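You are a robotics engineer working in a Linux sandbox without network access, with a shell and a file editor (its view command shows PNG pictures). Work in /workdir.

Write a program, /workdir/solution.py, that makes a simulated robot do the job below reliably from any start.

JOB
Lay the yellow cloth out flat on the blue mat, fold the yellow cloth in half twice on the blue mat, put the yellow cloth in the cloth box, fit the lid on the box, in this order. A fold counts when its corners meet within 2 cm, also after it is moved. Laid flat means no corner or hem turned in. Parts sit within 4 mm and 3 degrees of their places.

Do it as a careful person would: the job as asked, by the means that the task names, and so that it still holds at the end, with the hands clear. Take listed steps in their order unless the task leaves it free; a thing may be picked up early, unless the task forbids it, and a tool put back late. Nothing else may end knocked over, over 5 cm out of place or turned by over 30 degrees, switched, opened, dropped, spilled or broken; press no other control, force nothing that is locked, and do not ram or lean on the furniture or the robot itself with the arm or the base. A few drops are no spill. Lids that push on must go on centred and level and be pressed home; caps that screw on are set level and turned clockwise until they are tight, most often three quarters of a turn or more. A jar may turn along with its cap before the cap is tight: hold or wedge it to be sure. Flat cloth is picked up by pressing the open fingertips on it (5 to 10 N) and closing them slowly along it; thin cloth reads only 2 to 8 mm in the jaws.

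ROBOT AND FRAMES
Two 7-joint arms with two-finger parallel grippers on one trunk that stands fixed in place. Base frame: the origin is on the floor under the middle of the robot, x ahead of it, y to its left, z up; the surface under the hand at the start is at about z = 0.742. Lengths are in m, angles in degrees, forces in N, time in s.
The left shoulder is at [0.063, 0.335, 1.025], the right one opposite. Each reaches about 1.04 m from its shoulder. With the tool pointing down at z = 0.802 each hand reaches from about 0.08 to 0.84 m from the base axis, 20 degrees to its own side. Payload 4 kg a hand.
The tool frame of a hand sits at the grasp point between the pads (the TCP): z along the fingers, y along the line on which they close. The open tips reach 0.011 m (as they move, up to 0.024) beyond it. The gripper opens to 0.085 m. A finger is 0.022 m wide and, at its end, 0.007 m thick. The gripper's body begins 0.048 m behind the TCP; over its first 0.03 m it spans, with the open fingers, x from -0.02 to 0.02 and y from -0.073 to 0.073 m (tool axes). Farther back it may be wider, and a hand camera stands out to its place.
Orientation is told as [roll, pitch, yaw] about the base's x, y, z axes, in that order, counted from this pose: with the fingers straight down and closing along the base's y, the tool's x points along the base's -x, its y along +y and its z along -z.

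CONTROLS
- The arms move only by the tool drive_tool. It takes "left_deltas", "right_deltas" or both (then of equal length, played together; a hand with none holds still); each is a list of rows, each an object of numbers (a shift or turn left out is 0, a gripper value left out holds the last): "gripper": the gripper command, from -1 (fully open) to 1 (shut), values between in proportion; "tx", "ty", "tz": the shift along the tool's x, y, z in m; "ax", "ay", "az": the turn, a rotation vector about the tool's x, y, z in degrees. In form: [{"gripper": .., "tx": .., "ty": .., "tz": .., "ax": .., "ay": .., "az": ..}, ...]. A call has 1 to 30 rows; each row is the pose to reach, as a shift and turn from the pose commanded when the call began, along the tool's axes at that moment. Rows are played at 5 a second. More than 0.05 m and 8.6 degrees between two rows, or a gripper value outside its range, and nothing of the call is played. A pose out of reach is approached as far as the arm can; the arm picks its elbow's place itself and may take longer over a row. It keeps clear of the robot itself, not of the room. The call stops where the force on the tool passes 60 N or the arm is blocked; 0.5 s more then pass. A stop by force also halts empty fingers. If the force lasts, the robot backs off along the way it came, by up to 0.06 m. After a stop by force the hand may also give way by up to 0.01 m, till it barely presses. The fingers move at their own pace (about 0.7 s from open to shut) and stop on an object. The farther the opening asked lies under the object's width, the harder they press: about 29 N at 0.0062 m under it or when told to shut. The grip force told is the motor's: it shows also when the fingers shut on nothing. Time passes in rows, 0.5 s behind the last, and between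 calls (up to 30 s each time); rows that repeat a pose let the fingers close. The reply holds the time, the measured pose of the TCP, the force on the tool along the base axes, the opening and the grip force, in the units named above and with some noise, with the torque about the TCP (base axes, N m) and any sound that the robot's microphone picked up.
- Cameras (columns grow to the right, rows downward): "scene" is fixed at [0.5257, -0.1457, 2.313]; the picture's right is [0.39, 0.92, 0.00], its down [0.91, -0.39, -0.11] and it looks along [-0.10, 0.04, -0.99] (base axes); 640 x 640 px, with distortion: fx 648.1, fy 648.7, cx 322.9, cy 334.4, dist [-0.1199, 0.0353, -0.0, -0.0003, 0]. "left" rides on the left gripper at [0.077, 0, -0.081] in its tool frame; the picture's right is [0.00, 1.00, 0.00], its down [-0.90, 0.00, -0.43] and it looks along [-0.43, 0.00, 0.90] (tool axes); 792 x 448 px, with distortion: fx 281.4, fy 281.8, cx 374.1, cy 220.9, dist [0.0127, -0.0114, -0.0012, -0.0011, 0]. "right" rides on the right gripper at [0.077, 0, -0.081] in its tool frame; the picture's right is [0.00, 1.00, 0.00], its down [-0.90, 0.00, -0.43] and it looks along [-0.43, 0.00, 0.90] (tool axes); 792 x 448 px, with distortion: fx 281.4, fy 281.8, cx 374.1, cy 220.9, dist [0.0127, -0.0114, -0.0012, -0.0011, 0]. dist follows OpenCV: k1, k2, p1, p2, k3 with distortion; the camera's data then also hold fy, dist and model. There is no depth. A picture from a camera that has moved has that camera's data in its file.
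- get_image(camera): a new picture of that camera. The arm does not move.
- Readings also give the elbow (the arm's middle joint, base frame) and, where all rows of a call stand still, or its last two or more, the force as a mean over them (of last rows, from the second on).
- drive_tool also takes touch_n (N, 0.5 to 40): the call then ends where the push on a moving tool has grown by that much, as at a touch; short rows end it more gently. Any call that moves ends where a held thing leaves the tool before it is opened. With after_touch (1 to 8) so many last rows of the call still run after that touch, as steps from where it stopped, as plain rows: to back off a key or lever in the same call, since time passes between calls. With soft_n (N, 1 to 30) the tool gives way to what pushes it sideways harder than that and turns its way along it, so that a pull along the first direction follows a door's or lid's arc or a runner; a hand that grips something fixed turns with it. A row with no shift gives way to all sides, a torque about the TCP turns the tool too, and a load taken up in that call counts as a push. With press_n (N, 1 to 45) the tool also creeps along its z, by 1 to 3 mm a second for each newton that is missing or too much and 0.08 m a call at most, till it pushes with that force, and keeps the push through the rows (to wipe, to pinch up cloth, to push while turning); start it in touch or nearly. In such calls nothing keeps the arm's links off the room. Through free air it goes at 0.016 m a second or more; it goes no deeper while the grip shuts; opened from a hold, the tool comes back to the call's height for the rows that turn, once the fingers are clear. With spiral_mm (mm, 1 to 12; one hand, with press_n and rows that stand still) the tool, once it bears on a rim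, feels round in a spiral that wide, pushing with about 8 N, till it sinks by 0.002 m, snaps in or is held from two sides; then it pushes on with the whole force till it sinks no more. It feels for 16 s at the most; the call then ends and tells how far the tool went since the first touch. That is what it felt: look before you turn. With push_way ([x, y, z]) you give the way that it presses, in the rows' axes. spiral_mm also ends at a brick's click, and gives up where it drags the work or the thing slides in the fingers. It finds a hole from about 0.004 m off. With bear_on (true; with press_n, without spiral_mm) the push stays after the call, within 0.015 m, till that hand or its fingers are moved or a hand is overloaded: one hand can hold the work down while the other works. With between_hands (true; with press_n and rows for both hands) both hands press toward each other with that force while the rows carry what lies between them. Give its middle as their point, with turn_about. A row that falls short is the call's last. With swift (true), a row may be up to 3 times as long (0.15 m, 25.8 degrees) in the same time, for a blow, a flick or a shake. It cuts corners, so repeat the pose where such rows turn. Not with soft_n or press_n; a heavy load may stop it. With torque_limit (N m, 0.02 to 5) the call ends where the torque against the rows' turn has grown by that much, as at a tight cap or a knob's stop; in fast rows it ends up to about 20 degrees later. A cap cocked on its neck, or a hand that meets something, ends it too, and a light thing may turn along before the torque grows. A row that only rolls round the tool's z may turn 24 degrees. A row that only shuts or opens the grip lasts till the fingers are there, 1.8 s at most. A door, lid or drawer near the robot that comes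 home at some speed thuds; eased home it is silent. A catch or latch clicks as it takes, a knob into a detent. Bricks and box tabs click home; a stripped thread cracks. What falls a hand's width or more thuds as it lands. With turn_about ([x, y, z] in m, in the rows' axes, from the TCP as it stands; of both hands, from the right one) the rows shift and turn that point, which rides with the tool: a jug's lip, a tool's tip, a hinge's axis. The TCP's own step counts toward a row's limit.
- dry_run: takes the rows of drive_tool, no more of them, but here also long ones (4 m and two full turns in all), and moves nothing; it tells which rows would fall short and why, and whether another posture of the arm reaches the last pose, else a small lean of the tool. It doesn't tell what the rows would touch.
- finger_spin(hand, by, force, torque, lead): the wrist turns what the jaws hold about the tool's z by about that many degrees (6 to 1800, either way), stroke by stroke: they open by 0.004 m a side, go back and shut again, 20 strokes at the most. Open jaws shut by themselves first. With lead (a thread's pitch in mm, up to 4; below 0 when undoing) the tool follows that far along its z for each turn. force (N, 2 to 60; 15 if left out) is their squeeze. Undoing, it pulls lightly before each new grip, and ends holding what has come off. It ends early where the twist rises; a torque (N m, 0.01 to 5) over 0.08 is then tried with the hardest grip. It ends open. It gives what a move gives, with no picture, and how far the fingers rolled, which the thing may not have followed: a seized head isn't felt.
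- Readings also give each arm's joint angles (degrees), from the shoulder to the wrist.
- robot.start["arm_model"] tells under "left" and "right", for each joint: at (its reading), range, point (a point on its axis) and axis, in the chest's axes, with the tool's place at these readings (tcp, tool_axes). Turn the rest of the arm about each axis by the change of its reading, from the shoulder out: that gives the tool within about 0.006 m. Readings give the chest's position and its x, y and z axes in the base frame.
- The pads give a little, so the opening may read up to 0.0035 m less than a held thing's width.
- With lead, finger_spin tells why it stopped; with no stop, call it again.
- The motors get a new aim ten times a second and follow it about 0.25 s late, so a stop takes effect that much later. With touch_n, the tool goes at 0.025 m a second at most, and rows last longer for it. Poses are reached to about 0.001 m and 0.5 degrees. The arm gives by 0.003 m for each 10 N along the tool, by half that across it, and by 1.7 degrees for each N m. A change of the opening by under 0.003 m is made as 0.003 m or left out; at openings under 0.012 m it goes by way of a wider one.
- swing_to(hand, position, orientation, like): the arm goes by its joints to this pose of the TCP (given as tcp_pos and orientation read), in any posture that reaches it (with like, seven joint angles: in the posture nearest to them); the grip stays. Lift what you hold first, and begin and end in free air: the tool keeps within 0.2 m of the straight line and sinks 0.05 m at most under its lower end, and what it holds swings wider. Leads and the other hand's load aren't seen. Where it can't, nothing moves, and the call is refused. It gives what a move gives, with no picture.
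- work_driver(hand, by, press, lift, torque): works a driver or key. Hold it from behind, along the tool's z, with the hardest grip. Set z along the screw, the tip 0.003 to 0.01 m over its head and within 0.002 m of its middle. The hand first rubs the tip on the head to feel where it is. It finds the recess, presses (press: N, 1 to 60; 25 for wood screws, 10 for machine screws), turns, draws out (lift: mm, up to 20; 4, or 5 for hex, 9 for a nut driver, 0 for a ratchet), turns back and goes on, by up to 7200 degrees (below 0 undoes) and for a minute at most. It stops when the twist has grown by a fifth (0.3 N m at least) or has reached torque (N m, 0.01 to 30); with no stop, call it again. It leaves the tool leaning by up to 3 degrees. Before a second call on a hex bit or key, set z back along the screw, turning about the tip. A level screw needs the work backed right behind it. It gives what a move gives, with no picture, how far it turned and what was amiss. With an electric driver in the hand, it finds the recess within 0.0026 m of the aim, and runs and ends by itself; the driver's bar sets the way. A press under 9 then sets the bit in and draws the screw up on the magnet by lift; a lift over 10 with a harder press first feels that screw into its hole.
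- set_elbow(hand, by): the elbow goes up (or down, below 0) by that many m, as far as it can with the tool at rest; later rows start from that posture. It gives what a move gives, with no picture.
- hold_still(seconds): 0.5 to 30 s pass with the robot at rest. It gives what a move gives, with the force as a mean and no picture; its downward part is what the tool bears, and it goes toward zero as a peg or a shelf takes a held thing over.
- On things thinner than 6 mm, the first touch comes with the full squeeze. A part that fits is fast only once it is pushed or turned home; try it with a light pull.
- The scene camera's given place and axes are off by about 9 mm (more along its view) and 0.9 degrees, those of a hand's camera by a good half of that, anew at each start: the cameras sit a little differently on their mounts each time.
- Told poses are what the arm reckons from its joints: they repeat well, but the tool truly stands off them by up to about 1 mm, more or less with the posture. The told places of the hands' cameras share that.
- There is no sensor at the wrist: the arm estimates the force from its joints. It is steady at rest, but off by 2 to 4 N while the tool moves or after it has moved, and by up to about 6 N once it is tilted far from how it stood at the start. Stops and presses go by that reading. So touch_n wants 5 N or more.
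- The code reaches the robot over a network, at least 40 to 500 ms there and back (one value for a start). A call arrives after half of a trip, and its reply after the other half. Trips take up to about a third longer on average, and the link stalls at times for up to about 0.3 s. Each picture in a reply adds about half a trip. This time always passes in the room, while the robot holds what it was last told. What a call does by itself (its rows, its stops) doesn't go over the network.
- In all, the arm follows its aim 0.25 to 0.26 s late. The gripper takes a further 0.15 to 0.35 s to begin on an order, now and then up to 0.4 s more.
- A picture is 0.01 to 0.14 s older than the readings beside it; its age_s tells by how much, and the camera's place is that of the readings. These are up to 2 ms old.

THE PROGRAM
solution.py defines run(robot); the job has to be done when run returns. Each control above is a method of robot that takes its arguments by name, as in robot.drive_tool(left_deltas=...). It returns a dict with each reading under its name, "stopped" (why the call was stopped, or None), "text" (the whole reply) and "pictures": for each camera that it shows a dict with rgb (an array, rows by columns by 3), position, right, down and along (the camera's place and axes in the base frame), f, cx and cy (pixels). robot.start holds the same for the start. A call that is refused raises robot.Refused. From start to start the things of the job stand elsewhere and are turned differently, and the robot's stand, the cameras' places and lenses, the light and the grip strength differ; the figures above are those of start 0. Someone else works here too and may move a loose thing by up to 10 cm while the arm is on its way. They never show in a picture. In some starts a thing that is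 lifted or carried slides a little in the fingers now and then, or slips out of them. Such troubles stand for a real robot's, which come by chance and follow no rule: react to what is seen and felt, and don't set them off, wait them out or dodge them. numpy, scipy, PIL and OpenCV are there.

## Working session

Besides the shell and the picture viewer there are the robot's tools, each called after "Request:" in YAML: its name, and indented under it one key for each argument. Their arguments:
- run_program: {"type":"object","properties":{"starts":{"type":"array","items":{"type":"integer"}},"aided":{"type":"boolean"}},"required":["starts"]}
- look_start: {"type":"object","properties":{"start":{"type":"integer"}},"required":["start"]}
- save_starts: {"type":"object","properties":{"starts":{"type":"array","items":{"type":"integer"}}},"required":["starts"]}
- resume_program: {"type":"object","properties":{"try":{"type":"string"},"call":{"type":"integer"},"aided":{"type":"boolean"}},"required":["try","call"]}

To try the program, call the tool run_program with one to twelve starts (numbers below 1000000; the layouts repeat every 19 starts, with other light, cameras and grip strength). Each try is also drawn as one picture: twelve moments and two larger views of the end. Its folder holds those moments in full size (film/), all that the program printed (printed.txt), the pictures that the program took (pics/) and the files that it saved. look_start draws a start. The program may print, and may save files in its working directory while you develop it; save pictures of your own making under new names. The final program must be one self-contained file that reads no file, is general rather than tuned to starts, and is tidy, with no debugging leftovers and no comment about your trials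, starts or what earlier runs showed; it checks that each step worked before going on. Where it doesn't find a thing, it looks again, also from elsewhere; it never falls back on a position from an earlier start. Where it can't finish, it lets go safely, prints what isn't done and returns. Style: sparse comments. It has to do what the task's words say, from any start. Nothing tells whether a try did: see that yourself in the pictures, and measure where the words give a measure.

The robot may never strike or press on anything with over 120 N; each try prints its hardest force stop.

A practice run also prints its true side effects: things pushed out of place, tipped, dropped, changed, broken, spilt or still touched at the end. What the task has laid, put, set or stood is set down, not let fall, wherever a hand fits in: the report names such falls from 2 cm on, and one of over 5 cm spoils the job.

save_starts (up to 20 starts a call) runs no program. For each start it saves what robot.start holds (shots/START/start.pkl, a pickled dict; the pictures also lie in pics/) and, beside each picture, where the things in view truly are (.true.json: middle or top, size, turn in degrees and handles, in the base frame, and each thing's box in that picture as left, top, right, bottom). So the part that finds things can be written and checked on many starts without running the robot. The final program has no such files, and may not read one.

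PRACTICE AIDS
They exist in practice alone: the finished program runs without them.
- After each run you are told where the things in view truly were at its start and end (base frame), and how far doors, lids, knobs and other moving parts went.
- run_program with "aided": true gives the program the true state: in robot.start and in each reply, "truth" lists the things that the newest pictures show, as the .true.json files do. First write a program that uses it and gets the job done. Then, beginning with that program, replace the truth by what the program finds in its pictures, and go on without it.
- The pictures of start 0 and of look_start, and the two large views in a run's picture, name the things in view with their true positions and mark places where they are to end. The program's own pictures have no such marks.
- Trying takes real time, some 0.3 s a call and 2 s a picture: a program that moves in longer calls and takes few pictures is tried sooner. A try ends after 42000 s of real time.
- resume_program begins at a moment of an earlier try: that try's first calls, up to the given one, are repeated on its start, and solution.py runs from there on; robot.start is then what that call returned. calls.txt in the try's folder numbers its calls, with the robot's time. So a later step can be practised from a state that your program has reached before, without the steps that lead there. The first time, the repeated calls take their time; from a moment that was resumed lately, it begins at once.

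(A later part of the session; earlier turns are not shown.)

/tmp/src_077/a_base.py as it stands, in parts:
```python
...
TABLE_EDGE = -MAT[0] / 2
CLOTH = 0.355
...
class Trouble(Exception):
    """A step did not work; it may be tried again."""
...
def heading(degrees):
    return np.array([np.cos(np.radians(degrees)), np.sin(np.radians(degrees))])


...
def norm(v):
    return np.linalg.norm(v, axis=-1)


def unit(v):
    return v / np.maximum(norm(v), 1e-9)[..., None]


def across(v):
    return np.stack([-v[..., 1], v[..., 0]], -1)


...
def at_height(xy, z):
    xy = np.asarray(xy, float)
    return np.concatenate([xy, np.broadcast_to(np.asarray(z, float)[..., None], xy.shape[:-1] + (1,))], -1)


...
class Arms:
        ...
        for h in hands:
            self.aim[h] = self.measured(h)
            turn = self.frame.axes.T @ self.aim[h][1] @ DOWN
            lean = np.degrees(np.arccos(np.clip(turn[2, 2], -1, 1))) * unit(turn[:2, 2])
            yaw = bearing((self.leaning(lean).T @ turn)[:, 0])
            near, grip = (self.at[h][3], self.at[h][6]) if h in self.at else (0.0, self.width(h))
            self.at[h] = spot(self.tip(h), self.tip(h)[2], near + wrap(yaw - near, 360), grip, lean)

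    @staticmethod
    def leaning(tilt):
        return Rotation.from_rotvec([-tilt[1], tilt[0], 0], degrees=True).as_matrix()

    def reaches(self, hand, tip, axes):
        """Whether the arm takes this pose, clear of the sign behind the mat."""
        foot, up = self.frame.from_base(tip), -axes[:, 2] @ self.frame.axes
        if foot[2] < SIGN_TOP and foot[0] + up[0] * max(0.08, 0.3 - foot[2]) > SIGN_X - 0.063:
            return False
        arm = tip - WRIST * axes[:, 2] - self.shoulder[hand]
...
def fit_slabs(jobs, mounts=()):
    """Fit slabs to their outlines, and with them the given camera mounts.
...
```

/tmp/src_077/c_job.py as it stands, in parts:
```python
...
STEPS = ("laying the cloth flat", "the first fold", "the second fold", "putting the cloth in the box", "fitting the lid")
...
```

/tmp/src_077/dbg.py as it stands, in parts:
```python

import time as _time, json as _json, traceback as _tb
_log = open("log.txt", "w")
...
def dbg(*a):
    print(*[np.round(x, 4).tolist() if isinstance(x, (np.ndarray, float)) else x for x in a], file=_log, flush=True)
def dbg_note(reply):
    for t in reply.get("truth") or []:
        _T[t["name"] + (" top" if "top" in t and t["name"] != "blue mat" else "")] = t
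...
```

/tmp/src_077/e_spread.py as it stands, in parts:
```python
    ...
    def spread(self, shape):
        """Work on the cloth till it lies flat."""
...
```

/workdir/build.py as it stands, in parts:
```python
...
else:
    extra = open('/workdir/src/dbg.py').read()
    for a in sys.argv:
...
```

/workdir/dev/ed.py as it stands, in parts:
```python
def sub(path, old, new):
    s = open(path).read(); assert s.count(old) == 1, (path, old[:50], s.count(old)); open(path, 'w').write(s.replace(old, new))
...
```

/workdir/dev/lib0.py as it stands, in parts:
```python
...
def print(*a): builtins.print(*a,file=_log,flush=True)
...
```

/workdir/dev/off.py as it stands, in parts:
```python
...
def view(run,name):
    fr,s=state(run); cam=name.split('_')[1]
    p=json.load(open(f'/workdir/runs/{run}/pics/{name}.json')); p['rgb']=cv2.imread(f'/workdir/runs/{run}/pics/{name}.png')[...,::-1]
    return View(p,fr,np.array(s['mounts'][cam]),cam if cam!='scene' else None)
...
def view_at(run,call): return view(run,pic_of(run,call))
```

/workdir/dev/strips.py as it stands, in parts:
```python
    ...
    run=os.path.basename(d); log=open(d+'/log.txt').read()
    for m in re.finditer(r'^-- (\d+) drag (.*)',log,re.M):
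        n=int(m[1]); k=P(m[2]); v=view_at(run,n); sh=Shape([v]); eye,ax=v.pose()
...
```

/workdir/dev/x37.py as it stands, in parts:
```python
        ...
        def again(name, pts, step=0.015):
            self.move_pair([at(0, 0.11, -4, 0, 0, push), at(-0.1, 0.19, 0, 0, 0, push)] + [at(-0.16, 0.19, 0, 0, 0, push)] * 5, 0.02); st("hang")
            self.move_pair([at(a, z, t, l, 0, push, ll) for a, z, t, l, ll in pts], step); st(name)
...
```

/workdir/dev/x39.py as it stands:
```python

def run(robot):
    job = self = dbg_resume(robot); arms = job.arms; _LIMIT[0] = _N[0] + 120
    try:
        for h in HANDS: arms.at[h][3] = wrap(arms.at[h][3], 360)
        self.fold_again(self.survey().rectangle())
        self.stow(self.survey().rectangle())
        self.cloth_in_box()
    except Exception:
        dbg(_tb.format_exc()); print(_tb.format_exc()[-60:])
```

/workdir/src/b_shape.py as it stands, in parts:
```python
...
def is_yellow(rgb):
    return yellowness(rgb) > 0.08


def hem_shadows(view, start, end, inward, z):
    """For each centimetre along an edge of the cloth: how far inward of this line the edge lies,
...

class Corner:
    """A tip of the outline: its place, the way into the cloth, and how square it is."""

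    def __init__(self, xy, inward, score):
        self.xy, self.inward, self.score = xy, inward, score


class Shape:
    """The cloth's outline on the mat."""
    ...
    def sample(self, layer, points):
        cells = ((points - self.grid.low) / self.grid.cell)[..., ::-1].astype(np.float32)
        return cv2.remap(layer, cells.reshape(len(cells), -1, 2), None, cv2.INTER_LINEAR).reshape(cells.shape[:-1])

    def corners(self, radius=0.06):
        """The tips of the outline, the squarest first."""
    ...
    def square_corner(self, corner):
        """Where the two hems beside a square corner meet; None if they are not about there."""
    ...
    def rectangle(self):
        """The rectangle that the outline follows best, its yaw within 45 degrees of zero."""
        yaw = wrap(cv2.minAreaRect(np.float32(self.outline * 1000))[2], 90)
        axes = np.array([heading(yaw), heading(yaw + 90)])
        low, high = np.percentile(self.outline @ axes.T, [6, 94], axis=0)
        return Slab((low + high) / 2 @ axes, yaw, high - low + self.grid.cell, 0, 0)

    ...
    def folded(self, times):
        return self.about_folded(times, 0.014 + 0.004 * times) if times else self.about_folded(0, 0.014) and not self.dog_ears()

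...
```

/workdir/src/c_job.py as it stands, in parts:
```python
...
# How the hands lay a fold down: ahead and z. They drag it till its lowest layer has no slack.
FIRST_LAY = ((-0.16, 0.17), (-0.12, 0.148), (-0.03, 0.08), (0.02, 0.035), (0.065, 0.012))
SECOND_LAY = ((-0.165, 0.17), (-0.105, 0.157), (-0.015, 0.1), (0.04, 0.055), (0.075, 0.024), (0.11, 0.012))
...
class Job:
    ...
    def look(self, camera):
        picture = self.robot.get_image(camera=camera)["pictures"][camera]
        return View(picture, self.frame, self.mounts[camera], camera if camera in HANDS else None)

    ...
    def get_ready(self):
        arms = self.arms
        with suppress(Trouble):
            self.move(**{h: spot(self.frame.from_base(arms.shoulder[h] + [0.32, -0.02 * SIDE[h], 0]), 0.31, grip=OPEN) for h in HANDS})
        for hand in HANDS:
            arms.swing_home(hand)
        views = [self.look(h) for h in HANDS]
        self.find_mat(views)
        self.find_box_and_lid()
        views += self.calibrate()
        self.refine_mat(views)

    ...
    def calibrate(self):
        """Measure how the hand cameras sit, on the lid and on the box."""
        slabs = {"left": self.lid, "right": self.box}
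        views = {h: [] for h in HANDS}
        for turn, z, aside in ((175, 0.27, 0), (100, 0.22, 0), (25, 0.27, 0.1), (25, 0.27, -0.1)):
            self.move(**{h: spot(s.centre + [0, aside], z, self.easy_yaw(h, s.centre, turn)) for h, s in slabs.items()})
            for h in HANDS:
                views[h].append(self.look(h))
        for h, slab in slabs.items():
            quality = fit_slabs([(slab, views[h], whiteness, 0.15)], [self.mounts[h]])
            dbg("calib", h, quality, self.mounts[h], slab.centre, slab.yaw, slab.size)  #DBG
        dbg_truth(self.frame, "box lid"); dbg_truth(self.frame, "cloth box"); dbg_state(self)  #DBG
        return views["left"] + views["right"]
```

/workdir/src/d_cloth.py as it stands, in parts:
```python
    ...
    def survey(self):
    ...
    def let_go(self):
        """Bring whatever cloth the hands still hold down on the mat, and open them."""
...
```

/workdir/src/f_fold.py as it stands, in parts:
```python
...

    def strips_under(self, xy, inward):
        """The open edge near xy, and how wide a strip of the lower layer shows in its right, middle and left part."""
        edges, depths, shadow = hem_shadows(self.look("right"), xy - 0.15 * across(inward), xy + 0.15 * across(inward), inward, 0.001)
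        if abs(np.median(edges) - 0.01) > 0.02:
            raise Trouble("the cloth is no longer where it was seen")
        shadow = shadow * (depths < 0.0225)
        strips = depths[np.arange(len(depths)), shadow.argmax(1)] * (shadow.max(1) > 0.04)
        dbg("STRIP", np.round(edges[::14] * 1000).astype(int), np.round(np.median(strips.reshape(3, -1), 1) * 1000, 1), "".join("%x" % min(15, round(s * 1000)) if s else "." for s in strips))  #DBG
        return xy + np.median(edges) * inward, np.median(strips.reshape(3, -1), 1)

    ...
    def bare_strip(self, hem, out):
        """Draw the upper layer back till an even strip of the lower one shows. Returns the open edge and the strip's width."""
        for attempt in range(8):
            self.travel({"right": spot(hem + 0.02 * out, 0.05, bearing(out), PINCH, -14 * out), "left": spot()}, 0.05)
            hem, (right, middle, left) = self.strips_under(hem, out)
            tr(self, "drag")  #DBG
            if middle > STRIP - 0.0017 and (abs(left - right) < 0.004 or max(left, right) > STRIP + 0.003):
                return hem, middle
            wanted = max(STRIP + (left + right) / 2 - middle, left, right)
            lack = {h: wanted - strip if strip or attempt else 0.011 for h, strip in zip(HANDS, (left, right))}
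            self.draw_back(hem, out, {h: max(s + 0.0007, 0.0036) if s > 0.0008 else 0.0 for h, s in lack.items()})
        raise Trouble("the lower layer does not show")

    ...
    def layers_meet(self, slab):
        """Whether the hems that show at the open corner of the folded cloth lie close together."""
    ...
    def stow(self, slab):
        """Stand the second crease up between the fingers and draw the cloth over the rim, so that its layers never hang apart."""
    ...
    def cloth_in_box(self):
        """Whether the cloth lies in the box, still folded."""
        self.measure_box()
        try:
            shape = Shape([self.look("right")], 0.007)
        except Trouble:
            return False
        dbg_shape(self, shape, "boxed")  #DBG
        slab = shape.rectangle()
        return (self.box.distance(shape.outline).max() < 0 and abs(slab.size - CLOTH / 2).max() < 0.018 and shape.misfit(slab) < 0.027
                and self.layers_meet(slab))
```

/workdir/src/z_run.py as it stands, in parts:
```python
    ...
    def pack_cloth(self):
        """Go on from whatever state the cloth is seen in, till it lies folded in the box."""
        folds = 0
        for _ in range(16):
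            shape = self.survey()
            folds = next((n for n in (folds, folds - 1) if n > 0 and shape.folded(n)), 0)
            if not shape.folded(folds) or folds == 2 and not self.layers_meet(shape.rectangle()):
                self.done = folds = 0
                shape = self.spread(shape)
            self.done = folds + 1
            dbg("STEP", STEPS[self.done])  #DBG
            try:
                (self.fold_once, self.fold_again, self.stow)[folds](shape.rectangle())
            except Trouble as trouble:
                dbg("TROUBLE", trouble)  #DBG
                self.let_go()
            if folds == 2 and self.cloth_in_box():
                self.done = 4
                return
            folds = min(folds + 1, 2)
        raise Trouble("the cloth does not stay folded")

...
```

```bash
cd /workdir; cat > dev/tips.py <<'E'
import sys; sys.path.insert(0,'/workdir/dev')
from off import *
P=lambda l:np.array([[int(x) for x in m.split()] for m in re.findall(r'\((-?\d+ -?\d+ -?\d+)\)',l)])
tiles=[]
for d in sorted(glob.glob(f'/workdir/runs/{sys.argv[1]}_*')):
    run=os.path.basename(d); txt=open(d+'/log.txt').read(); parts=txt.split('STEP the first fold')
    for prev,part in zip(parts,parts[1:]):
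        part=part.split('STEP')[0]; S={}
        for m in re.finditer(r'^-- (\d+) (\w+) (.*)',part,re.M): S[m[2]]=(m[1],P(m[3]))
        if 'down' not in S: continue
        n=int(re.findall(r'\[(\d+)\] survey',prev)[-1]); vs=[view_at(run,n-1),view_at(run,n)]; sh=Shape(vs); slab=sh.rectangle()
        k0=np.array(eval(re.findall(r'TRUE cloth (\[\[.*?\]\])',prev)[-1])); o=np.argsort(k0[:,1])
        (Ua,La),(Ub,Lb)=sorted(o[:2],key=lambda i:k0[i,0]),sorted(o[2:],key=lambda i:k0[i,0])
        cs=[sh.square_corner(c) or c for c in (Corner(xy, unit(slab.centre - xy), 1.0) for xy in slab.corners())]
        out=[]
        for i in (Ua,La,Lb,Ub):
            c=min(cs,key=lambda c:norm(c.xy-k0[i,:2]))
            out.append('i%d z%2d in%3.0f cut%4.1f'%(i,k0[i,2]*1000,(k0[i,:2]-c.xy)@c.inward*1000,((sh.outline - c.xy) @ c.inward).min()*1000))
        k=S['down'][1]; kp=S['pinch'][1]
        steps=''.join(s[0] for s in re.findall(r'STEP (\w+)',prev))[-3:]
        print('%7s'%(run[9:]+':%d'%n),steps,' | '.join(out),'pz',kp[[La,Lb],2],'W%d'%(norm(k[La]-k[Lb])-355))
E
python3 dev/tips.py 083
```

```text
 19:155 eed i0 z 3 in  2 cut 4.2 | i1 z 4 in -2 cut-0.0 | i2 z 1 in -1 cut 4.2 | i3 z 1 in  2 cut 5.6 pz [4 1] W-12
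 19:333 dss i0 z 1 in  9 cut 1.4 | i3 z 1 in -1 cut 2.8 | i2 z 3 in -1 cut 1.4 | i1 z 1 in  0 cut 1.5 pz [1 3] W3
 20:113 oed i1 z 1 in  1 cut 2.8 | i0 z 1 in -2 cut 4.2 | i3 z 4 in -2 cut 2.8 | i2 z 1 in  0 cut 4.2 pz [1 5] W2
 20:252 oed i0 z 3 in  0 cut 1.4 | i1 z 7 in -0 cut 2.9 | i2 z 2 in -7 cut 2.8 | i3 z 1 in  2 cut 5.6 pz [3 2] W4
 22:119 oed i1 z 1 in -0 cut 2.8 | i2 z 1 in  0 cut 2.8 | i3 z 1 in  2 cut 4.2 | i0 z 1 in  0 cut 2.8 pz [1 1] W0
 22:317 eod i3 z 1 in  2 cut 4.1 | i2 z 7 in  2 cut 1.4 | i1 z 1 in  1 cut 2.8 | i0 z 1 in -0 cut 2.9 pz [6 2] W3
 23:101 oed i1 z 1 in  0 cut 2.8 | i2 z 1 in -3 cut 2.8 | i3 z 1 in  1 cut 4.2 | i0 z 1 in  0 cut 2.8 pz [1 1] W2
 23:281 oed i0 z 1 in  1 cut 3.0 | i3 z 3 in -1 cut 2.9 | i2 z 6 in  2 cut 1.6 | i1 z 1 in  6 cut 7.0 pz [3 4] W2
 25:103 oed i1 z 1 in  0 cut 2.1 | i0 z 1 in  2 cut 4.1 | i3 z 4 in  6 cut 4.2 | i2 z 5 in  1 cut 1.4 pz [1 4] W0
 25:217 eed i0 z 1 in  0 cut 2.8 | i1 z 2 in  2 cut 2.8 | i2 z 1 in  5 cut 5.7 | i3 z 1 in  1 cut 4.2 pz [2 1] W3
 25:265 ed i0 z 1 in  2 cut 2.9 | i1 z 2 in  1 cut 1.4 | i2 z 1 in  5 cut 5.7 | i3 z 1 in  1 cut 4.3 pz [2 1] W4
 27:356 edb i0 z 2 in  2 cut 2.8 | i1 z 9 in  5 cut 4.2 | i2 z 1 in -0 cut 4.2 | i3 z 4 in  2 cut 2.8 pz [9 1] W1
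 28:138 oed i0 z 2 in  0 cut 2.8 | i1 z16 in  9 cut 5.6 | i2 z 1 in  0 cut 4.3 | i3 z 9 in  1 cut 1.4 pz [16  1] W-12
 32:228 dbb i1 z17 in  7 cut 7.1 | i2 z 4 in  0 cut 1.4 | i3 z 1 in  2 cut 4.2 | i0 z 1 in -1 cut 1.4 pz [4 1] W2
 32:338 eed i2 z 1 in  2 cut 4.2 | i1 z 1 in  2 cut 5.6 | i0 z 1 in  1 cut 2.7 | i3 z 1 in  2 cut 4.1 pz [1 1] W3
 33:183 ded i0 z 1 in  0 cut 4.2 | i3 z 1 in -2 cut 2.9 | i2 z 7 in  0 cut-0.7 | i1 z 1 in  0 cut 2.9 pz [1 7] W4
 33:306 oed i2 z 1 in  0 cut 2.8 | i3 z11 in  0 cut 0.0 | i0 z 3 in -0 cut 1.4 | i1 z 2 in  0 cut 1.4 pz [11  4] W-12
 35:103 oed i1 z 1 in -1 cut 2.8 | i0 z 1 in -2 cut 4.2 | i3 z 3 in -0 cut 2.8 | i2 z 3 in  0 cut 1.4 pz [1 4] W1
 35:236 oed i0 z 1 in -0 cut 2.9 | i1 z 3 in -1 cut 2.6 | i2 z 1 in -2 cut 4.1 | i3 z 1 in  2 cut 4.3 pz [3 1] W2
 35:367 oed i2 z 1 in  1 cut 4.1 | i1 z 1 in -2 cut 4.4 | i0 z 8 in -1 cut 1.4 | i3 z 4 in  3 cut 4.1 pz [1 7] W3
 36:128 hed i1 z 3 in -0 cut 1.4 | i2 z 1 in -2 cut 2.8 | i3 z 1 in -1 cut 2.8 | i0 z 1 in  2 cut 4.2 pz [1 1] W4
 36:254 ohd i2 z 1 in  1 cut 4.2 | i1 z 7 in -0 cut 1.4 | i0 z 1 in  1 cut 5.6 | i3 z 1 in  4 cut 7.0 pz [7 1] W2
 36:380 oed i1 z 7 in  1 cut 2.8 | i0 z 1 in -0 cut 4.2 | i3 z 1 in -0 cut 4.2 | i2 z 2 in  0 cut 1.4 pz [1 1] W3
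```

```bash
cd /workdir; cat > dev/ends.py <<'E'
import sys; sys.path.insert(0,'/workdir/dev')
from off import *
P=lambda l:np.array([[int(x) for x in m.split()] for m in re.findall(r'\((-?\d+ -?\d+ -?\d+)\)',l)])
tiles=[]
for run,idx in (('083_start19',0),('083_start28',0),('083_start33',1),('083_start22',0)):
    txt=open(f'/workdir/runs/{run}/log.txt').read(); part=txt.split('STEP the second fold')[1+idx]
    n=[int(x) for x in re.findall(r'^-- (\d+) drag',part.split('STEP')[0],re.M)][-1]
    v=view_at(run,n); tiles.append(v.rgb[...,::-1].astype(np.uint8))
cv2.imwrite('/tmp/a.png',np.vstack([np.hstack(tiles[:2]),np.hstack(tiles[2:])]))
E
python3 dev/ends.py
```

```text
(no output)
```

View /tmp/a.png

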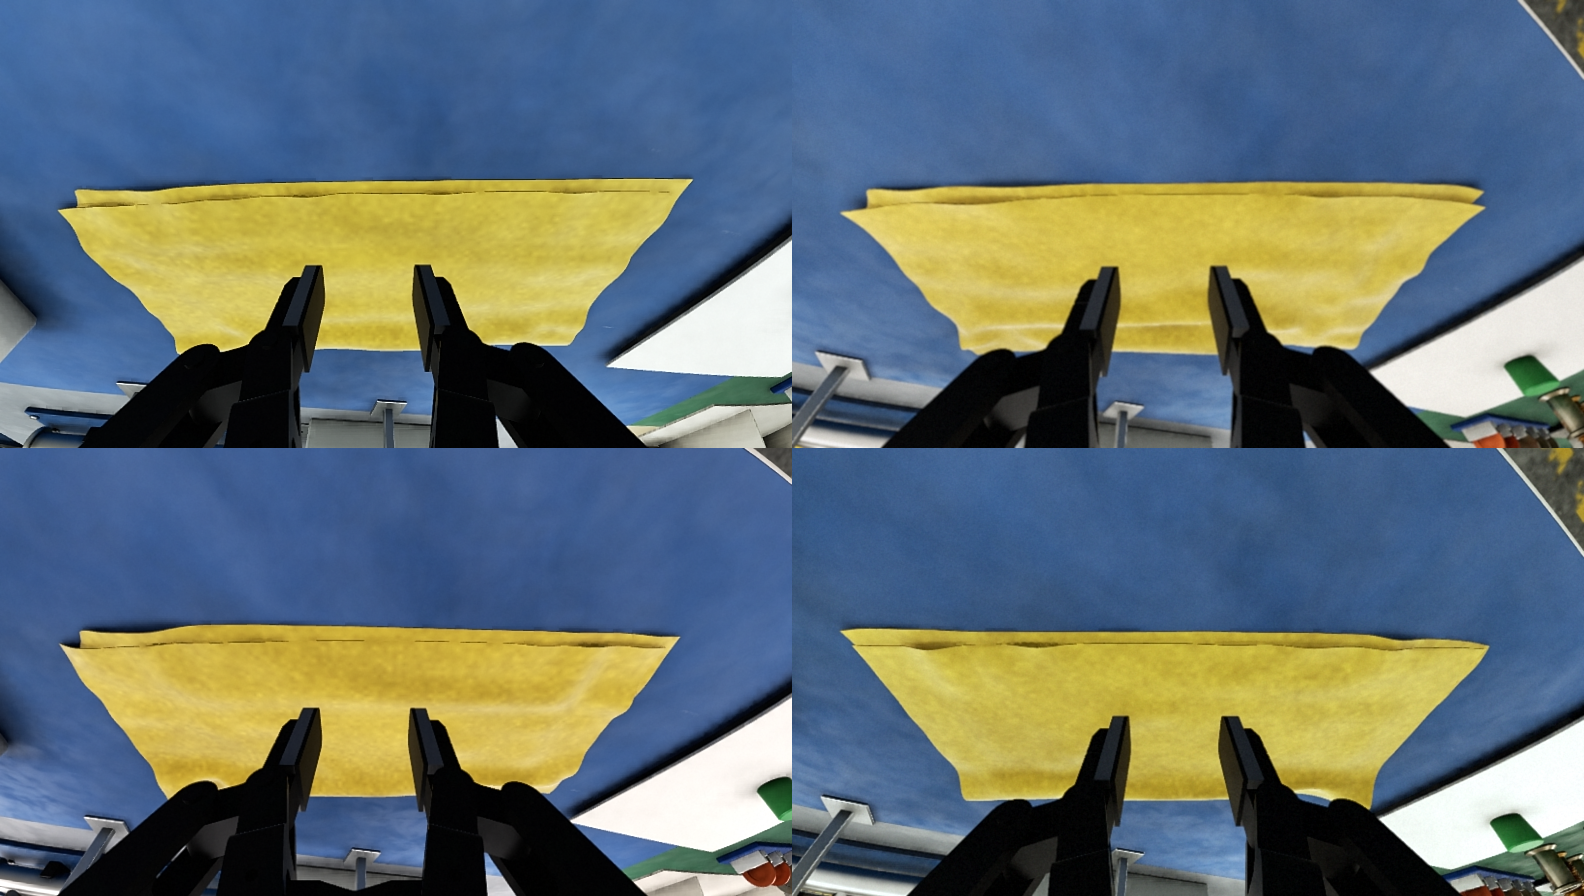

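```bash
cd /workdir; grep -n "middle > STRIP\|0.075, slab.yaw - 45\|SECOND_LAY, 40" src/f_fold.py; cat > dev/ends.py <<'E'
import sys; sys.path.insert(0,'/workdir/dev')
from off import *
P=lambda l:np.array([[int(x) for x in m.split()] for m in re.findall(r'\((-?\d+ -?\d+ -?\d+)\)',l)])
tiles=[]
for d in sorted(glob.glob(f'/workdir/runs/{sys.argv[1]}_*')):
    run=os.path.basename(d); txt=open(d+'/log.txt').read(); parts=txt.split('STEP the second fold')
    for prev,part in zip(parts,parts[1:]):
        ms=list(re.finditer(r'^-- (\d+) drag (.*)',part.split('STEP')[0],re.M))
        if len(ms)<2: continue
        n,k=int(ms[-1][1]),P(ms[-1][2])
        m=int(re.findall(r'\[(\d+)\] survey',prev)[-1]); slab=Shape([view_at(run,m-1),view_at(run,m)]).rectangle()
        out=heading(slab.yaw); hem=slab.centre-out*slab.size[0]/2; v=view_at(run,n)
        edges=hem_shadows(v,hem-0.15*across(out),hem+0.15*across(out),out,0.001)[0]
        o=np.argsort(k[:,1]); (La,Ua),(Lb,Ub)=sorted(o[:2],key=lambda i:k[i,0]),sorted(o[2:],key=lambda i:k[i,0])
        xs,ys=np.arange(-0.02,0.04,0.0005),np.arange(0.14,0.21,0.0005); res=[]; row=[]
        for side,e in ((-1,edges[:5]),(1,edges[-5:])):
            pts=hem+(np.median(e)+xs)[:,None,None]*out+side*ys[None,:,None]*across(out)
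            rgb=v.sample(at_height(pts,0.001))[0]; yel=is_yellow(rgb)
            sc=np.where(yel,ys[None]-2.5*xs[:,None],-1); i,j=np.unravel_index(sc.argmax(),sc.shape)
            side_y=np.median([ys[np.nonzero(r)[0].max()] for r in yel[-30:]])
            res.append((ys[j]*1000,xs[i]*1000,side_y*1000)); im=np.ascontiguousarray(rgb[...,::-1].astype(np.uint8)); cv2.circle(im,(int(j),int(i)),2,(0,0,255),1); row.append(im[:,::side])
        y0=hem@across(out)*1000
        tiles.append(np.hstack(row)); cv2.putText(tiles[-1],run[9:]+':%d'%n,(100,20),0,0.5,(255,255,255))
        print(run[9:]+':%d'%n,'len %.0f true %.0f'%(res[0][0]+res[1][0],k[Lb,1]-k[La,1]),'a %.0f %.0f %.0f'%res[0],'true %.0f %.0f'%(y0-k[La,1],y0-k[Ua,1]),'b %.0f %.0f %.0f'%res[1],'true %.0f %.0f'%(k[Lb,1]-y0,k[Ub,1]-y0),'z',k[[La,Lb],2])
while len(tiles)%5: tiles.append(tiles[0]*0)
cv2.imwrite('/tmp/a.png',np.vstack([np.hstack(tiles[i:i+5]) for i in range(0,len(tiles),5)]))
E
python3 dev/ends.py 083
```

```text
86:            if middle > STRIP - 0.0017 and (abs(left - right) < 0.004 or max(left, right) > STRIP + 0.003):
104:        self.fold((hem + crease) / 2 - 0.01 * (out + across(out)), -across(out), SECOND_LAY, 40)
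110:        self.travel({"right": spot(corner + 0.035 * heading(slab.yaw - 45), 0.075, slab.yaw - 45, OPEN, (0, 0))})
19:202 len 341 true 358 a 164 -1 186 true 180 163 b 178 0 181 true 178 171 z [4 1]
19:359 len 354 true 358 a 176 -1 183 true 178 176 b 178 1 180 true 180 173 z [1 1]
20:168 len 350 true 357 a 173 -0 178 true 176 177 b 177 3 183 true 181 180 z [1 1]
20:292 len 353 true 359 a 169 0 179 true 172 182 b 184 4 186 true 187 168 z [1 1]
22:152 len 359 true 356 a 178 0 179 true 175 176 b 181 4 184 true 181 178 z [3 1]
22:350 len 358 true 357 a 181 2 182 true 181 175 b 177 2 187 true 176 178 z [1 1]
23:162 len 358 true 357 a 180 2 182 true 179 181 b 178 2 179 true 178 175 z [3 2]
23:328 len 353 true 357 a 174 2 187 true 177 181 b 179 3 182 true 180 169 z [1 1]
25:137 len 355 true 355 a 177 0 183 true 175 176 b 179 3 186 true 180 181 z [1 1]
25:335 len 361 true 358 a 175 -0 182 true 174 176 b 186 4 187 true 184 174 z [1 2]
27:389 len 351 true 355 a 174 -0 182 true 176 178 b 177 1 180 true 179 173 z [1 1]
28:206 len 342 true 353 a 160 1 181 true 177 163 b 182 5 186 true 176 177 z [9 5]
28:270 len 343 true 354 a 161 1 181 true 178 163 b 182 5 186 true 176 176 z [8 5]
28:306 len 341 true 354 a 160 0 180 true 177 162 b 182 5 188 true 177 178 z [8 5]
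32:261 len 355 true 357 a 176 1 185 true 177 168 b 180 2 182 true 180 180 z [1 1]
32:371 len 366 true 356 a 187 8 189 true 176 177 b 179 1 180 true 180 175 z [9 1]
33:223 len 353 true 357 a 176 1 179 true 178 178 b 178 1 181 true 179 177 z [2 1]
33:339 len 336 true 361 a 159 -1 182 true 181 163 b 178 2 181 true 180 173 z [1 1]
35:150 len 353 true 354 a 173 0 182 true 174 175 b 180 4 185 true 180 180 z [1 1]
35:284 len 357 true 358 a 176 1 188 true 177 181 b 181 -0 182 true 181 172 z [1 1]
35:394 len 356 true 358 a 177 0 183 true 178 177 b 179 2 189 true 180 174 z [1 1]
36:168 len 356 true 359 a 181 2 180 true 182 174 b 176 1 182 true 177 178 z [2 1]
36:294 len 351 true 356 a 173 2 181 true 176 180 b 178 1 183 true 180 172 z [1 1]
```

View /tmp/a.png

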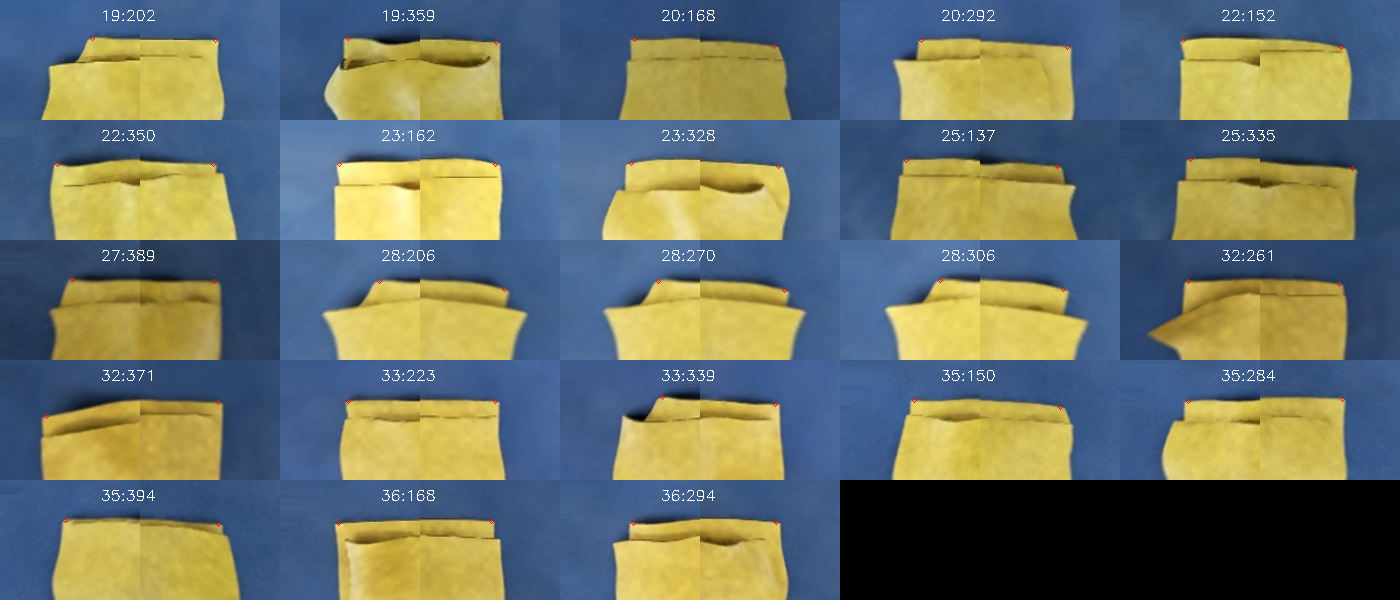

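```bash
cd /workdir; python3 - <<'E'
import glob,re,numpy as np
for d in sorted(glob.glob('runs/083_*')):
    txt=open(d+'/log.txt').read(); parts=re.split(r'STEP (\w+)',txt); out=[]
    for i in range(1,len(parts)-1,2):
        if parts[i] not in('draw','brush'): continue
        a=re.findall(r'TRUE cloth (\[\[.*?\]\])',parts[i-1]); b=re.findall(r'TRUE cloth (\[\[.*?\]\])',parts[i+1])
        if not a or not b: continue
        a,b=np.array(eval(a[-1])),np.array(eval(b[-1])); far=np.argsort(-b[:,0])[:2]; far=far[np.argsort(b[far,1])]
        if parts[i]=='brush': far=np.arange(4)
        out.append(parts[i][0]+' '+' '.join('i%d:%d>%d'%(k,a[k,2]*1000,b[k,2]*1000) for k in far))
    print(d[14:],' | '.join(out))
E
```

```text
19 d i1:4>4 i2:1>1 | d i3:1>1 i2:1>3
20 d i0:1>1 i3:4>4 | d i1:15>7 i2:2>2
21 
22 d i2:1>1 i3:1>1 | d i2:7>7 i1:6>1
23 d i2:1>1 i3:1>1 | d i3:4>3 i2:5>6
25 d i0:1>1 i3:4>4 | d i1:2>2 i2:1>1 | d i1:2>2 i2:1>1
27 d i1:10>10 i2:1>1 | d i0:1>1 i3:7>8 | d i1:10>10 i2:1>1 | b i0:2>2 i1:10>9 i2:1>1 i3:4>4
28 d i1:16>16 i2:1>1
32 d i2:1>1 i1:2>1 | d i1:2>1 i0:1>1 | b i0:1>1 i1:1>1 i2:1>1 i3:1>1 | b i0:1>1 i1:1>1 i2:1>1 i3:1>1 | d i2:5>4 i3:1>1 | b i0:1>1 i1:21>17 i2:4>4 i3:1>1 | b i0:1>1 i1:17>17 i2:4>4 i3:1>1 | d i1:1>1 i0:1>1
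33 d i0:2>3 i1:3>3 | d i3:1>1 i2:6>7 | d i3:10>11 i0:6>3
35 d i0:1>1 i3:3>3 | d i1:3>3 i2:1>1 | d i1:1>1 i0:6>8
36 d i2:1>1 i3:1>1 | d i1:6>7 i0:1>1 | d i0:1>1 i3:1>1
```

```bash
cd /workdir; grep -n "class Trouble" -A8 src/a_base.py; python3 - <<'E'
import sys; sys.path.insert(0,'dev')
from ed import *
sub(B,'''class Corner:''','''def hem_length(view, middle, inward):
    """How far apart the tips of the outermost hem are."""
    local = np.mgrid[-0.02:0.03:0.0005, -0.21:0.21:0.0005].T
    places = middle + local @ np.array([inward, across(inward)])
    cloth = local[is_yellow(view.sample(at_height(places, 0.001))[0]) & (places[..., 0] > TABLE_EDGE + 0.005)]
    return sum(side * cloth[np.argmax(cloth @ [-2.5, side]), 1] for side in (1, -1))


class Corner:''')
sub(F,'''    def strips_under(self, xy, inward):''','''    @staticmethod
    def strips(view, xy, inward):''')
sub(F,'hem_shadows(self.look("right"), xy - 0.15','hem_shadows(view, xy - 0.15')
sub(F,'''            hem, (right, middle, left) = self.strips_under(hem, out)
''','''            view = self.look("right")
            hem, (right, middle, left) = self.strips(view, hem, out)
''')
sub(F,'''                return hem, middle
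''','''                dbg("HEMLEN %.0f" % (1000 * hem_length(view, hem, out)))  #DBG
                if hem_length(view, hem, out) < CLOTH - 0.009:
                    raise Misfolded("a corner is tucked under")
                return hem, middle
''')
sub(F,'raise Trouble("the lower layer does not show")','raise Misfolded("the lower layer does not show")')
sub(C,'((-0.16, 0.17), (-0.12, 0.148), (-0.03, 0.08),','((-0.16, 0.168), (-0.11, 0.152), (-0.03, 0.084),')
sub(Z,'''                self.let_go()
            if folds == 2''','''                self.let_go()
                if isinstance(trouble, Misfolded):
                    folds = 0
                    continue
            if folds == 2''')
E
sed -n 1,60p src/a_base.py
```

```text
39:class Trouble(Exception):
40-    """A step did not work; it may be tried again."""
41-
42-
43-class Slipped(Trouble):
44-    """Something has left the fingers."""
45-
46-
47-def heading(degrees):
"""Lay the cloth flat, fold it twice, put it in its box and fit the lid.

Places are in the mat's frame: origin at its middle, x away from the robot, y to the left,
z the height over the mat. A hand's place is that of its closed fingertips.
"""
import re
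from collections import namedtuple
from contextlib import suppress
from itertools import permutations, product

import cv2
import numpy as np
from scipy.optimize import least_squares
from scipy.spatial.transform import Rotation

HANDS = ("left", "right")
SIDE = {"left": 1, "right": -1}
OTHER = {"left": "right", "right": "left"}

TABLE_Z = 0.742
MAT = (0.487, 1.02)
TABLE_EDGE = -MAT[0] / 2
CLOTH = 0.355
BOX, BOX_HEIGHT = 0.25, 0.045
LID, LID_HEIGHT, LID_PLUG = 0.254, 0.010, 0.006
SIGN_X, SIGN_TOP = 0.195, 0.38

TIP, FINGER = 0.025, 0.022
WRIST = 0.335
UPPER_ARM, FOREARM = 0.421, 0.314
OPEN = 0.085
DOWN = np.diag([-1.0, 1.0, -1.0])

# Balls that cover wrist, knuckles and camera: x, y, z in the tool's frame, and radius.
HULL = np.array([(0, 0, z, 0.046) for z in (-0.1, -0.15, -0.2, -0.25, -0.3)] + [(0, y, -0.06, 0.024) for y in (-0.05, 0, 0.05)]
                + [(0.082, y, -0.095, 0.023) for y in (-0.022, 0, 0.022)])


class Trouble(Exception):
    """A step did not work; it may be tried again."""


class Slipped(Trouble):
    """Something has left the fingers."""


def heading(degrees):
    return np.array([np.cos(np.radians(degrees)), np.sin(np.radians(degrees))])


def bearing(v):
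    return np.degrees(np.arctan2(v[1], v[0]))


def norm(v):
    return np.linalg.norm(v, axis=-1)


def unit(v):
    return v / np.maximum(norm(v), 1e-9)[..., None]
```

```bash
cd /workdir; python3 - <<'E'
import sys; sys.path.insert(0,'dev')
from ed import *
sub(A,'''def heading(degrees):''','''class Misfolded(Trouble):
    """The fold is no good; the cloth has to be laid flat again."""


def heading(degrees):''')
s=open(Z).read(); a=s.index('        folds = 0\n        for _ in range(16)'); b=s.index('        raise Trouble("the cloth does not stay folded")')
s=s[:a]+'''        expected = ()
        for _ in range(24):
            shape = self.survey()
            folds = next(filter(shape.folded, expected), 0)
            if not shape.folded(folds) or folds == 2 and not self.layers_meet(shape.rectangle()):
                self.done = folds = 0
                shape = self.spread(shape)
            self.done, expected = folds + 1, (min(folds + 1, 2), folds)
            dbg("STEP", STEPS[self.done])  #DBG
            try:
                (self.fold_once, self.fold_again, self.stow)[folds](shape.rectangle())
            except Misfolded:
                dbg("TROUBLE", _sys.exc_info()[1])  #DBG
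                expected = ()
            except Trouble:
                dbg("TROUBLE", _sys.exc_info()[1])  #DBG
                self.let_go()
            if folds == 2 and self.cloth_in_box():
                self.done = 4
                return
'''+s[b:]
open(Z,'w').write(s)
sub('/workdir/src/dbg.py','import time as _time,','import sys as _sys, contextlib as _cl, time as _time,')
sub('/workdir/src/dbg.py','def dbg_note(reply):','''@_cl.contextmanager
def suppress(*kinds):
    try: yield
    except kinds as e: dbg("TROUBLE (suppressed)", e)
def dbg_note(reply):''')
sub(E,'''            except Trouble as trouble:
                dbg("TROUBLE", trouble)  #DBG''','''            except Trouble:
                dbg("TROUBLE", _sys.exc_info()[1])  #DBG''')
s=open(G).read()
s=s.replace('''            except Trouble as trouble:
                dbg("TROUBLE", trouble)  #DBG
                pass
''','').replace('            try:\n','            with suppress(Trouble):\n')
open(G,'w').write(s)
sub(C,'''            quality = fit_slabs([(slab, views[h], whiteness, 0.15)], [self.mounts[h]])
            dbg("calib", h, quality,''','''            fit_slabs([(slab, views[h], whiteness, 0.15)], [self.mounts[h]])
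            dbg("calib", h,''')
sub('/workdir/dev/x39.py','''        self.stow(self.survey().rectangle())
        self.cloth_in_box()''','''        shape = self.survey(); slab = shape.rectangle(); dbg("OK", shape.folded(2), self.layers_meet(slab))
        self.stow(slab)
        dbg("OK", self.cloth_in_box())''')
E
python3 build.py && python3 dev/mock.py | tail -3; python3 build.py dev/x39.py --resume=064_start10:123
```

```text
1605 lines
f2 trouble the lower layer does not show 49
stow ok 15
w ok 7
1617 lines
```

Request:
resume_program:
  try: "064_start10"
  call: 123
  aided: true

```text
start 10: the program ran to its end; ended at 343 s after 63 calls; force stops 0; side effects: none; picture: runs/085_start10/film.png
truly, at the start (base frame, m): yellow cloth middle [0.454, 0.008, 0.759], its own corners [[0.424, 0.048, 0.742], [0.358, -0.033, 0.751], [0.498, -0.059, 0.747], [0.517, 0.138, 0.746]], 31% lying open; blue mat top [0.461, -0.048, 0.742], turned -176.0 degrees; cloth box top [0.436, -0.394, 0.746], turned -86.0 degrees; box lid middle [0.404, 0.31, 0.761], turned -125.0 degrees; cloth box middle [0.436, -0.394, 0.764], turned -86.0 degrees
truly, at the end (base frame, m): yellow cloth middle [0.434, -0.393, 0.749], its own corners [[0.339, -0.311, 0.75], [0.343, -0.313, 0.749], [0.346, -0.318, 0.747], [0.341, -0.328, 0.75]], 25% lying open; blue mat top [0.461, -0.048, 0.742], turned -176.0 degrees; cloth box top [0.436, -0.394, 0.746], turned -86.0 degrees; box lid middle [0.354, 0.377, 0.761], turned -86.0 degrees; cloth box middle [0.436, -0.394, 0.764], turned -86.0 degrees; flanged steel tube middle [0.384, 0.6, 0.77], turned -86.0 degrees; short steel stub middle [0.304, 0.59, 0.758], turned -86.0 degrees; small copper blank middle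 [0.488, 0.588, 0.77], turned 4.0 degrees; flanged steel tube middle [0.309, 0.665, 0.77], turned -86.0 degrees; small copper blank middle [0.486, 0.632, 0.77], turned 4.0 degrees; bronze bellows middle [0.389, 0.675, 0.777], turned -86.0 degrees; large steel blank middle [0.483, 0.676, 0.777], turned 4.0 degrees
```

```bash
cd /workdir; grep -E "^(OK|HEMLEN|STAGGER|STROKES|GRIP|TROUBLE|--|\[)" runs/085_start10/log.txt | cut -c1-170; grep STRIP runs/085_start10/log.txt; python3 dev/mock.py
```

```text
[126] survey cover 0.514 rect 0.184x0.357 yaw 10 misfit 0.005 corners [([0.027, 0.24], -122, 0.92), ([0.091, -0.11], 143, 0.92), ([-0.083, -0.14], 55, 0.88), ([-0.146, 0.
-- 128 drag (-103 234 1) (-107 -124 1) (-110 -122 3) (-107 234 2) top 15 gaps [3, 4]
STROKES {'l': 11.7, 'r': 11.7}
-- 135 drag (-103 234 1) (-107 -124 1) (-96 -122 3) (-98 232 3) top 13 gaps [5, 10]
STROKES {'l': 6.2, 'r': 0.0}
-- 142 drag (-103 234 1) (-107 -124 1) (-97 -121 3) (-93 232 3) top 12 gaps [10, 10]
HEMLEN 356
GRIP 0 l:1.6/37 r:1.6/37
-- 152 pinch (-103 219 1) (-110 -104 1) (-100 -105 3) (-93 219 3) top 35 gaps [10, 10]
-- 154 up (-103 58 19) (-104 57 21) (-94 44 23) (-90 72 23) top 203 gaps [20, 28]
-- 155 hang (-101 212 23) (-102 211 25) (-92 200 28) (-89 234 28) top 208 gaps [27, 34]
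-- 156 down (-103 101 3) (-95 96 2) (-92 89 1) (-94 101 5) top 31 gaps [12, 15]
[161] survey cover 0.256 rect 0.181x0.182 yaw 9 misfit 0.010 corners [([-0.115, 0.076], -35, 0.91), ([0.056, 0.106], -121, 0.79), ([-0.085, -0.096], 52, 0.68), ([0.083, -
-- 164 top (-102 96 3) (-94 91 2) (-91 85 1) (-93 96 5) top 22 gaps [12, 15]
STAGGER [0.0, 7.0]
OK True True
GRIP 0 r:2.4/37
-- 174 gather (-102 97 4) (-94 91 2) (-91 85 1) (-100 83 4) top 37 gaps [7, 9, 10, 10, 14, 16]
-- 175 drawn (-121 22 4) (-117 17 2) (-116 10 1) (-125 6 4) top 57 gaps [13, 15]
-- 176 drawn (-183 -239 8) (-179 -241 6) (-178 -246 5) (-185 -256 8) top 41 gaps [16, 17]
-- 180 released (-181 -227 8) (-178 -230 7) (-176 -236 5) (-183 -244 8) top 28 gaps [15, 17]
[183] boxed cover 0.257 rect 0.183x0.185 yaw 1 misfit 0.014 corners [([0.044, -0.262], -142, 0.83), ([-0.12, -0.442], 59, 0.75), ([-0.136, -0.256], -46, 0.66), ([0.031, -
-- 186 top (-137 -256 8) (-133 -258 7) (-131 -263 5) (-136 -273 8) top 28 gaps [15, 17]
STAGGER [17.0, 0.0]
OK False
STRIP [6, 3, 5] [0.0, 0.0, 0.0] ..............................
STRIP [4, 4, 8] [9.8, 6.8, 4.3] bbbaaa999988887766555445455544
STRIP [0, 0, 4] [9.5, 8.8, 8.5] bcbaaaaaaaa9999998888899899a99
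spread trouble the cloth does not lie flat 223
spread2 ok 31
fetch ok 9
f1 ok 14
f2 trouble the lower layer does not show 49
stow ok 15
w ok 7
```

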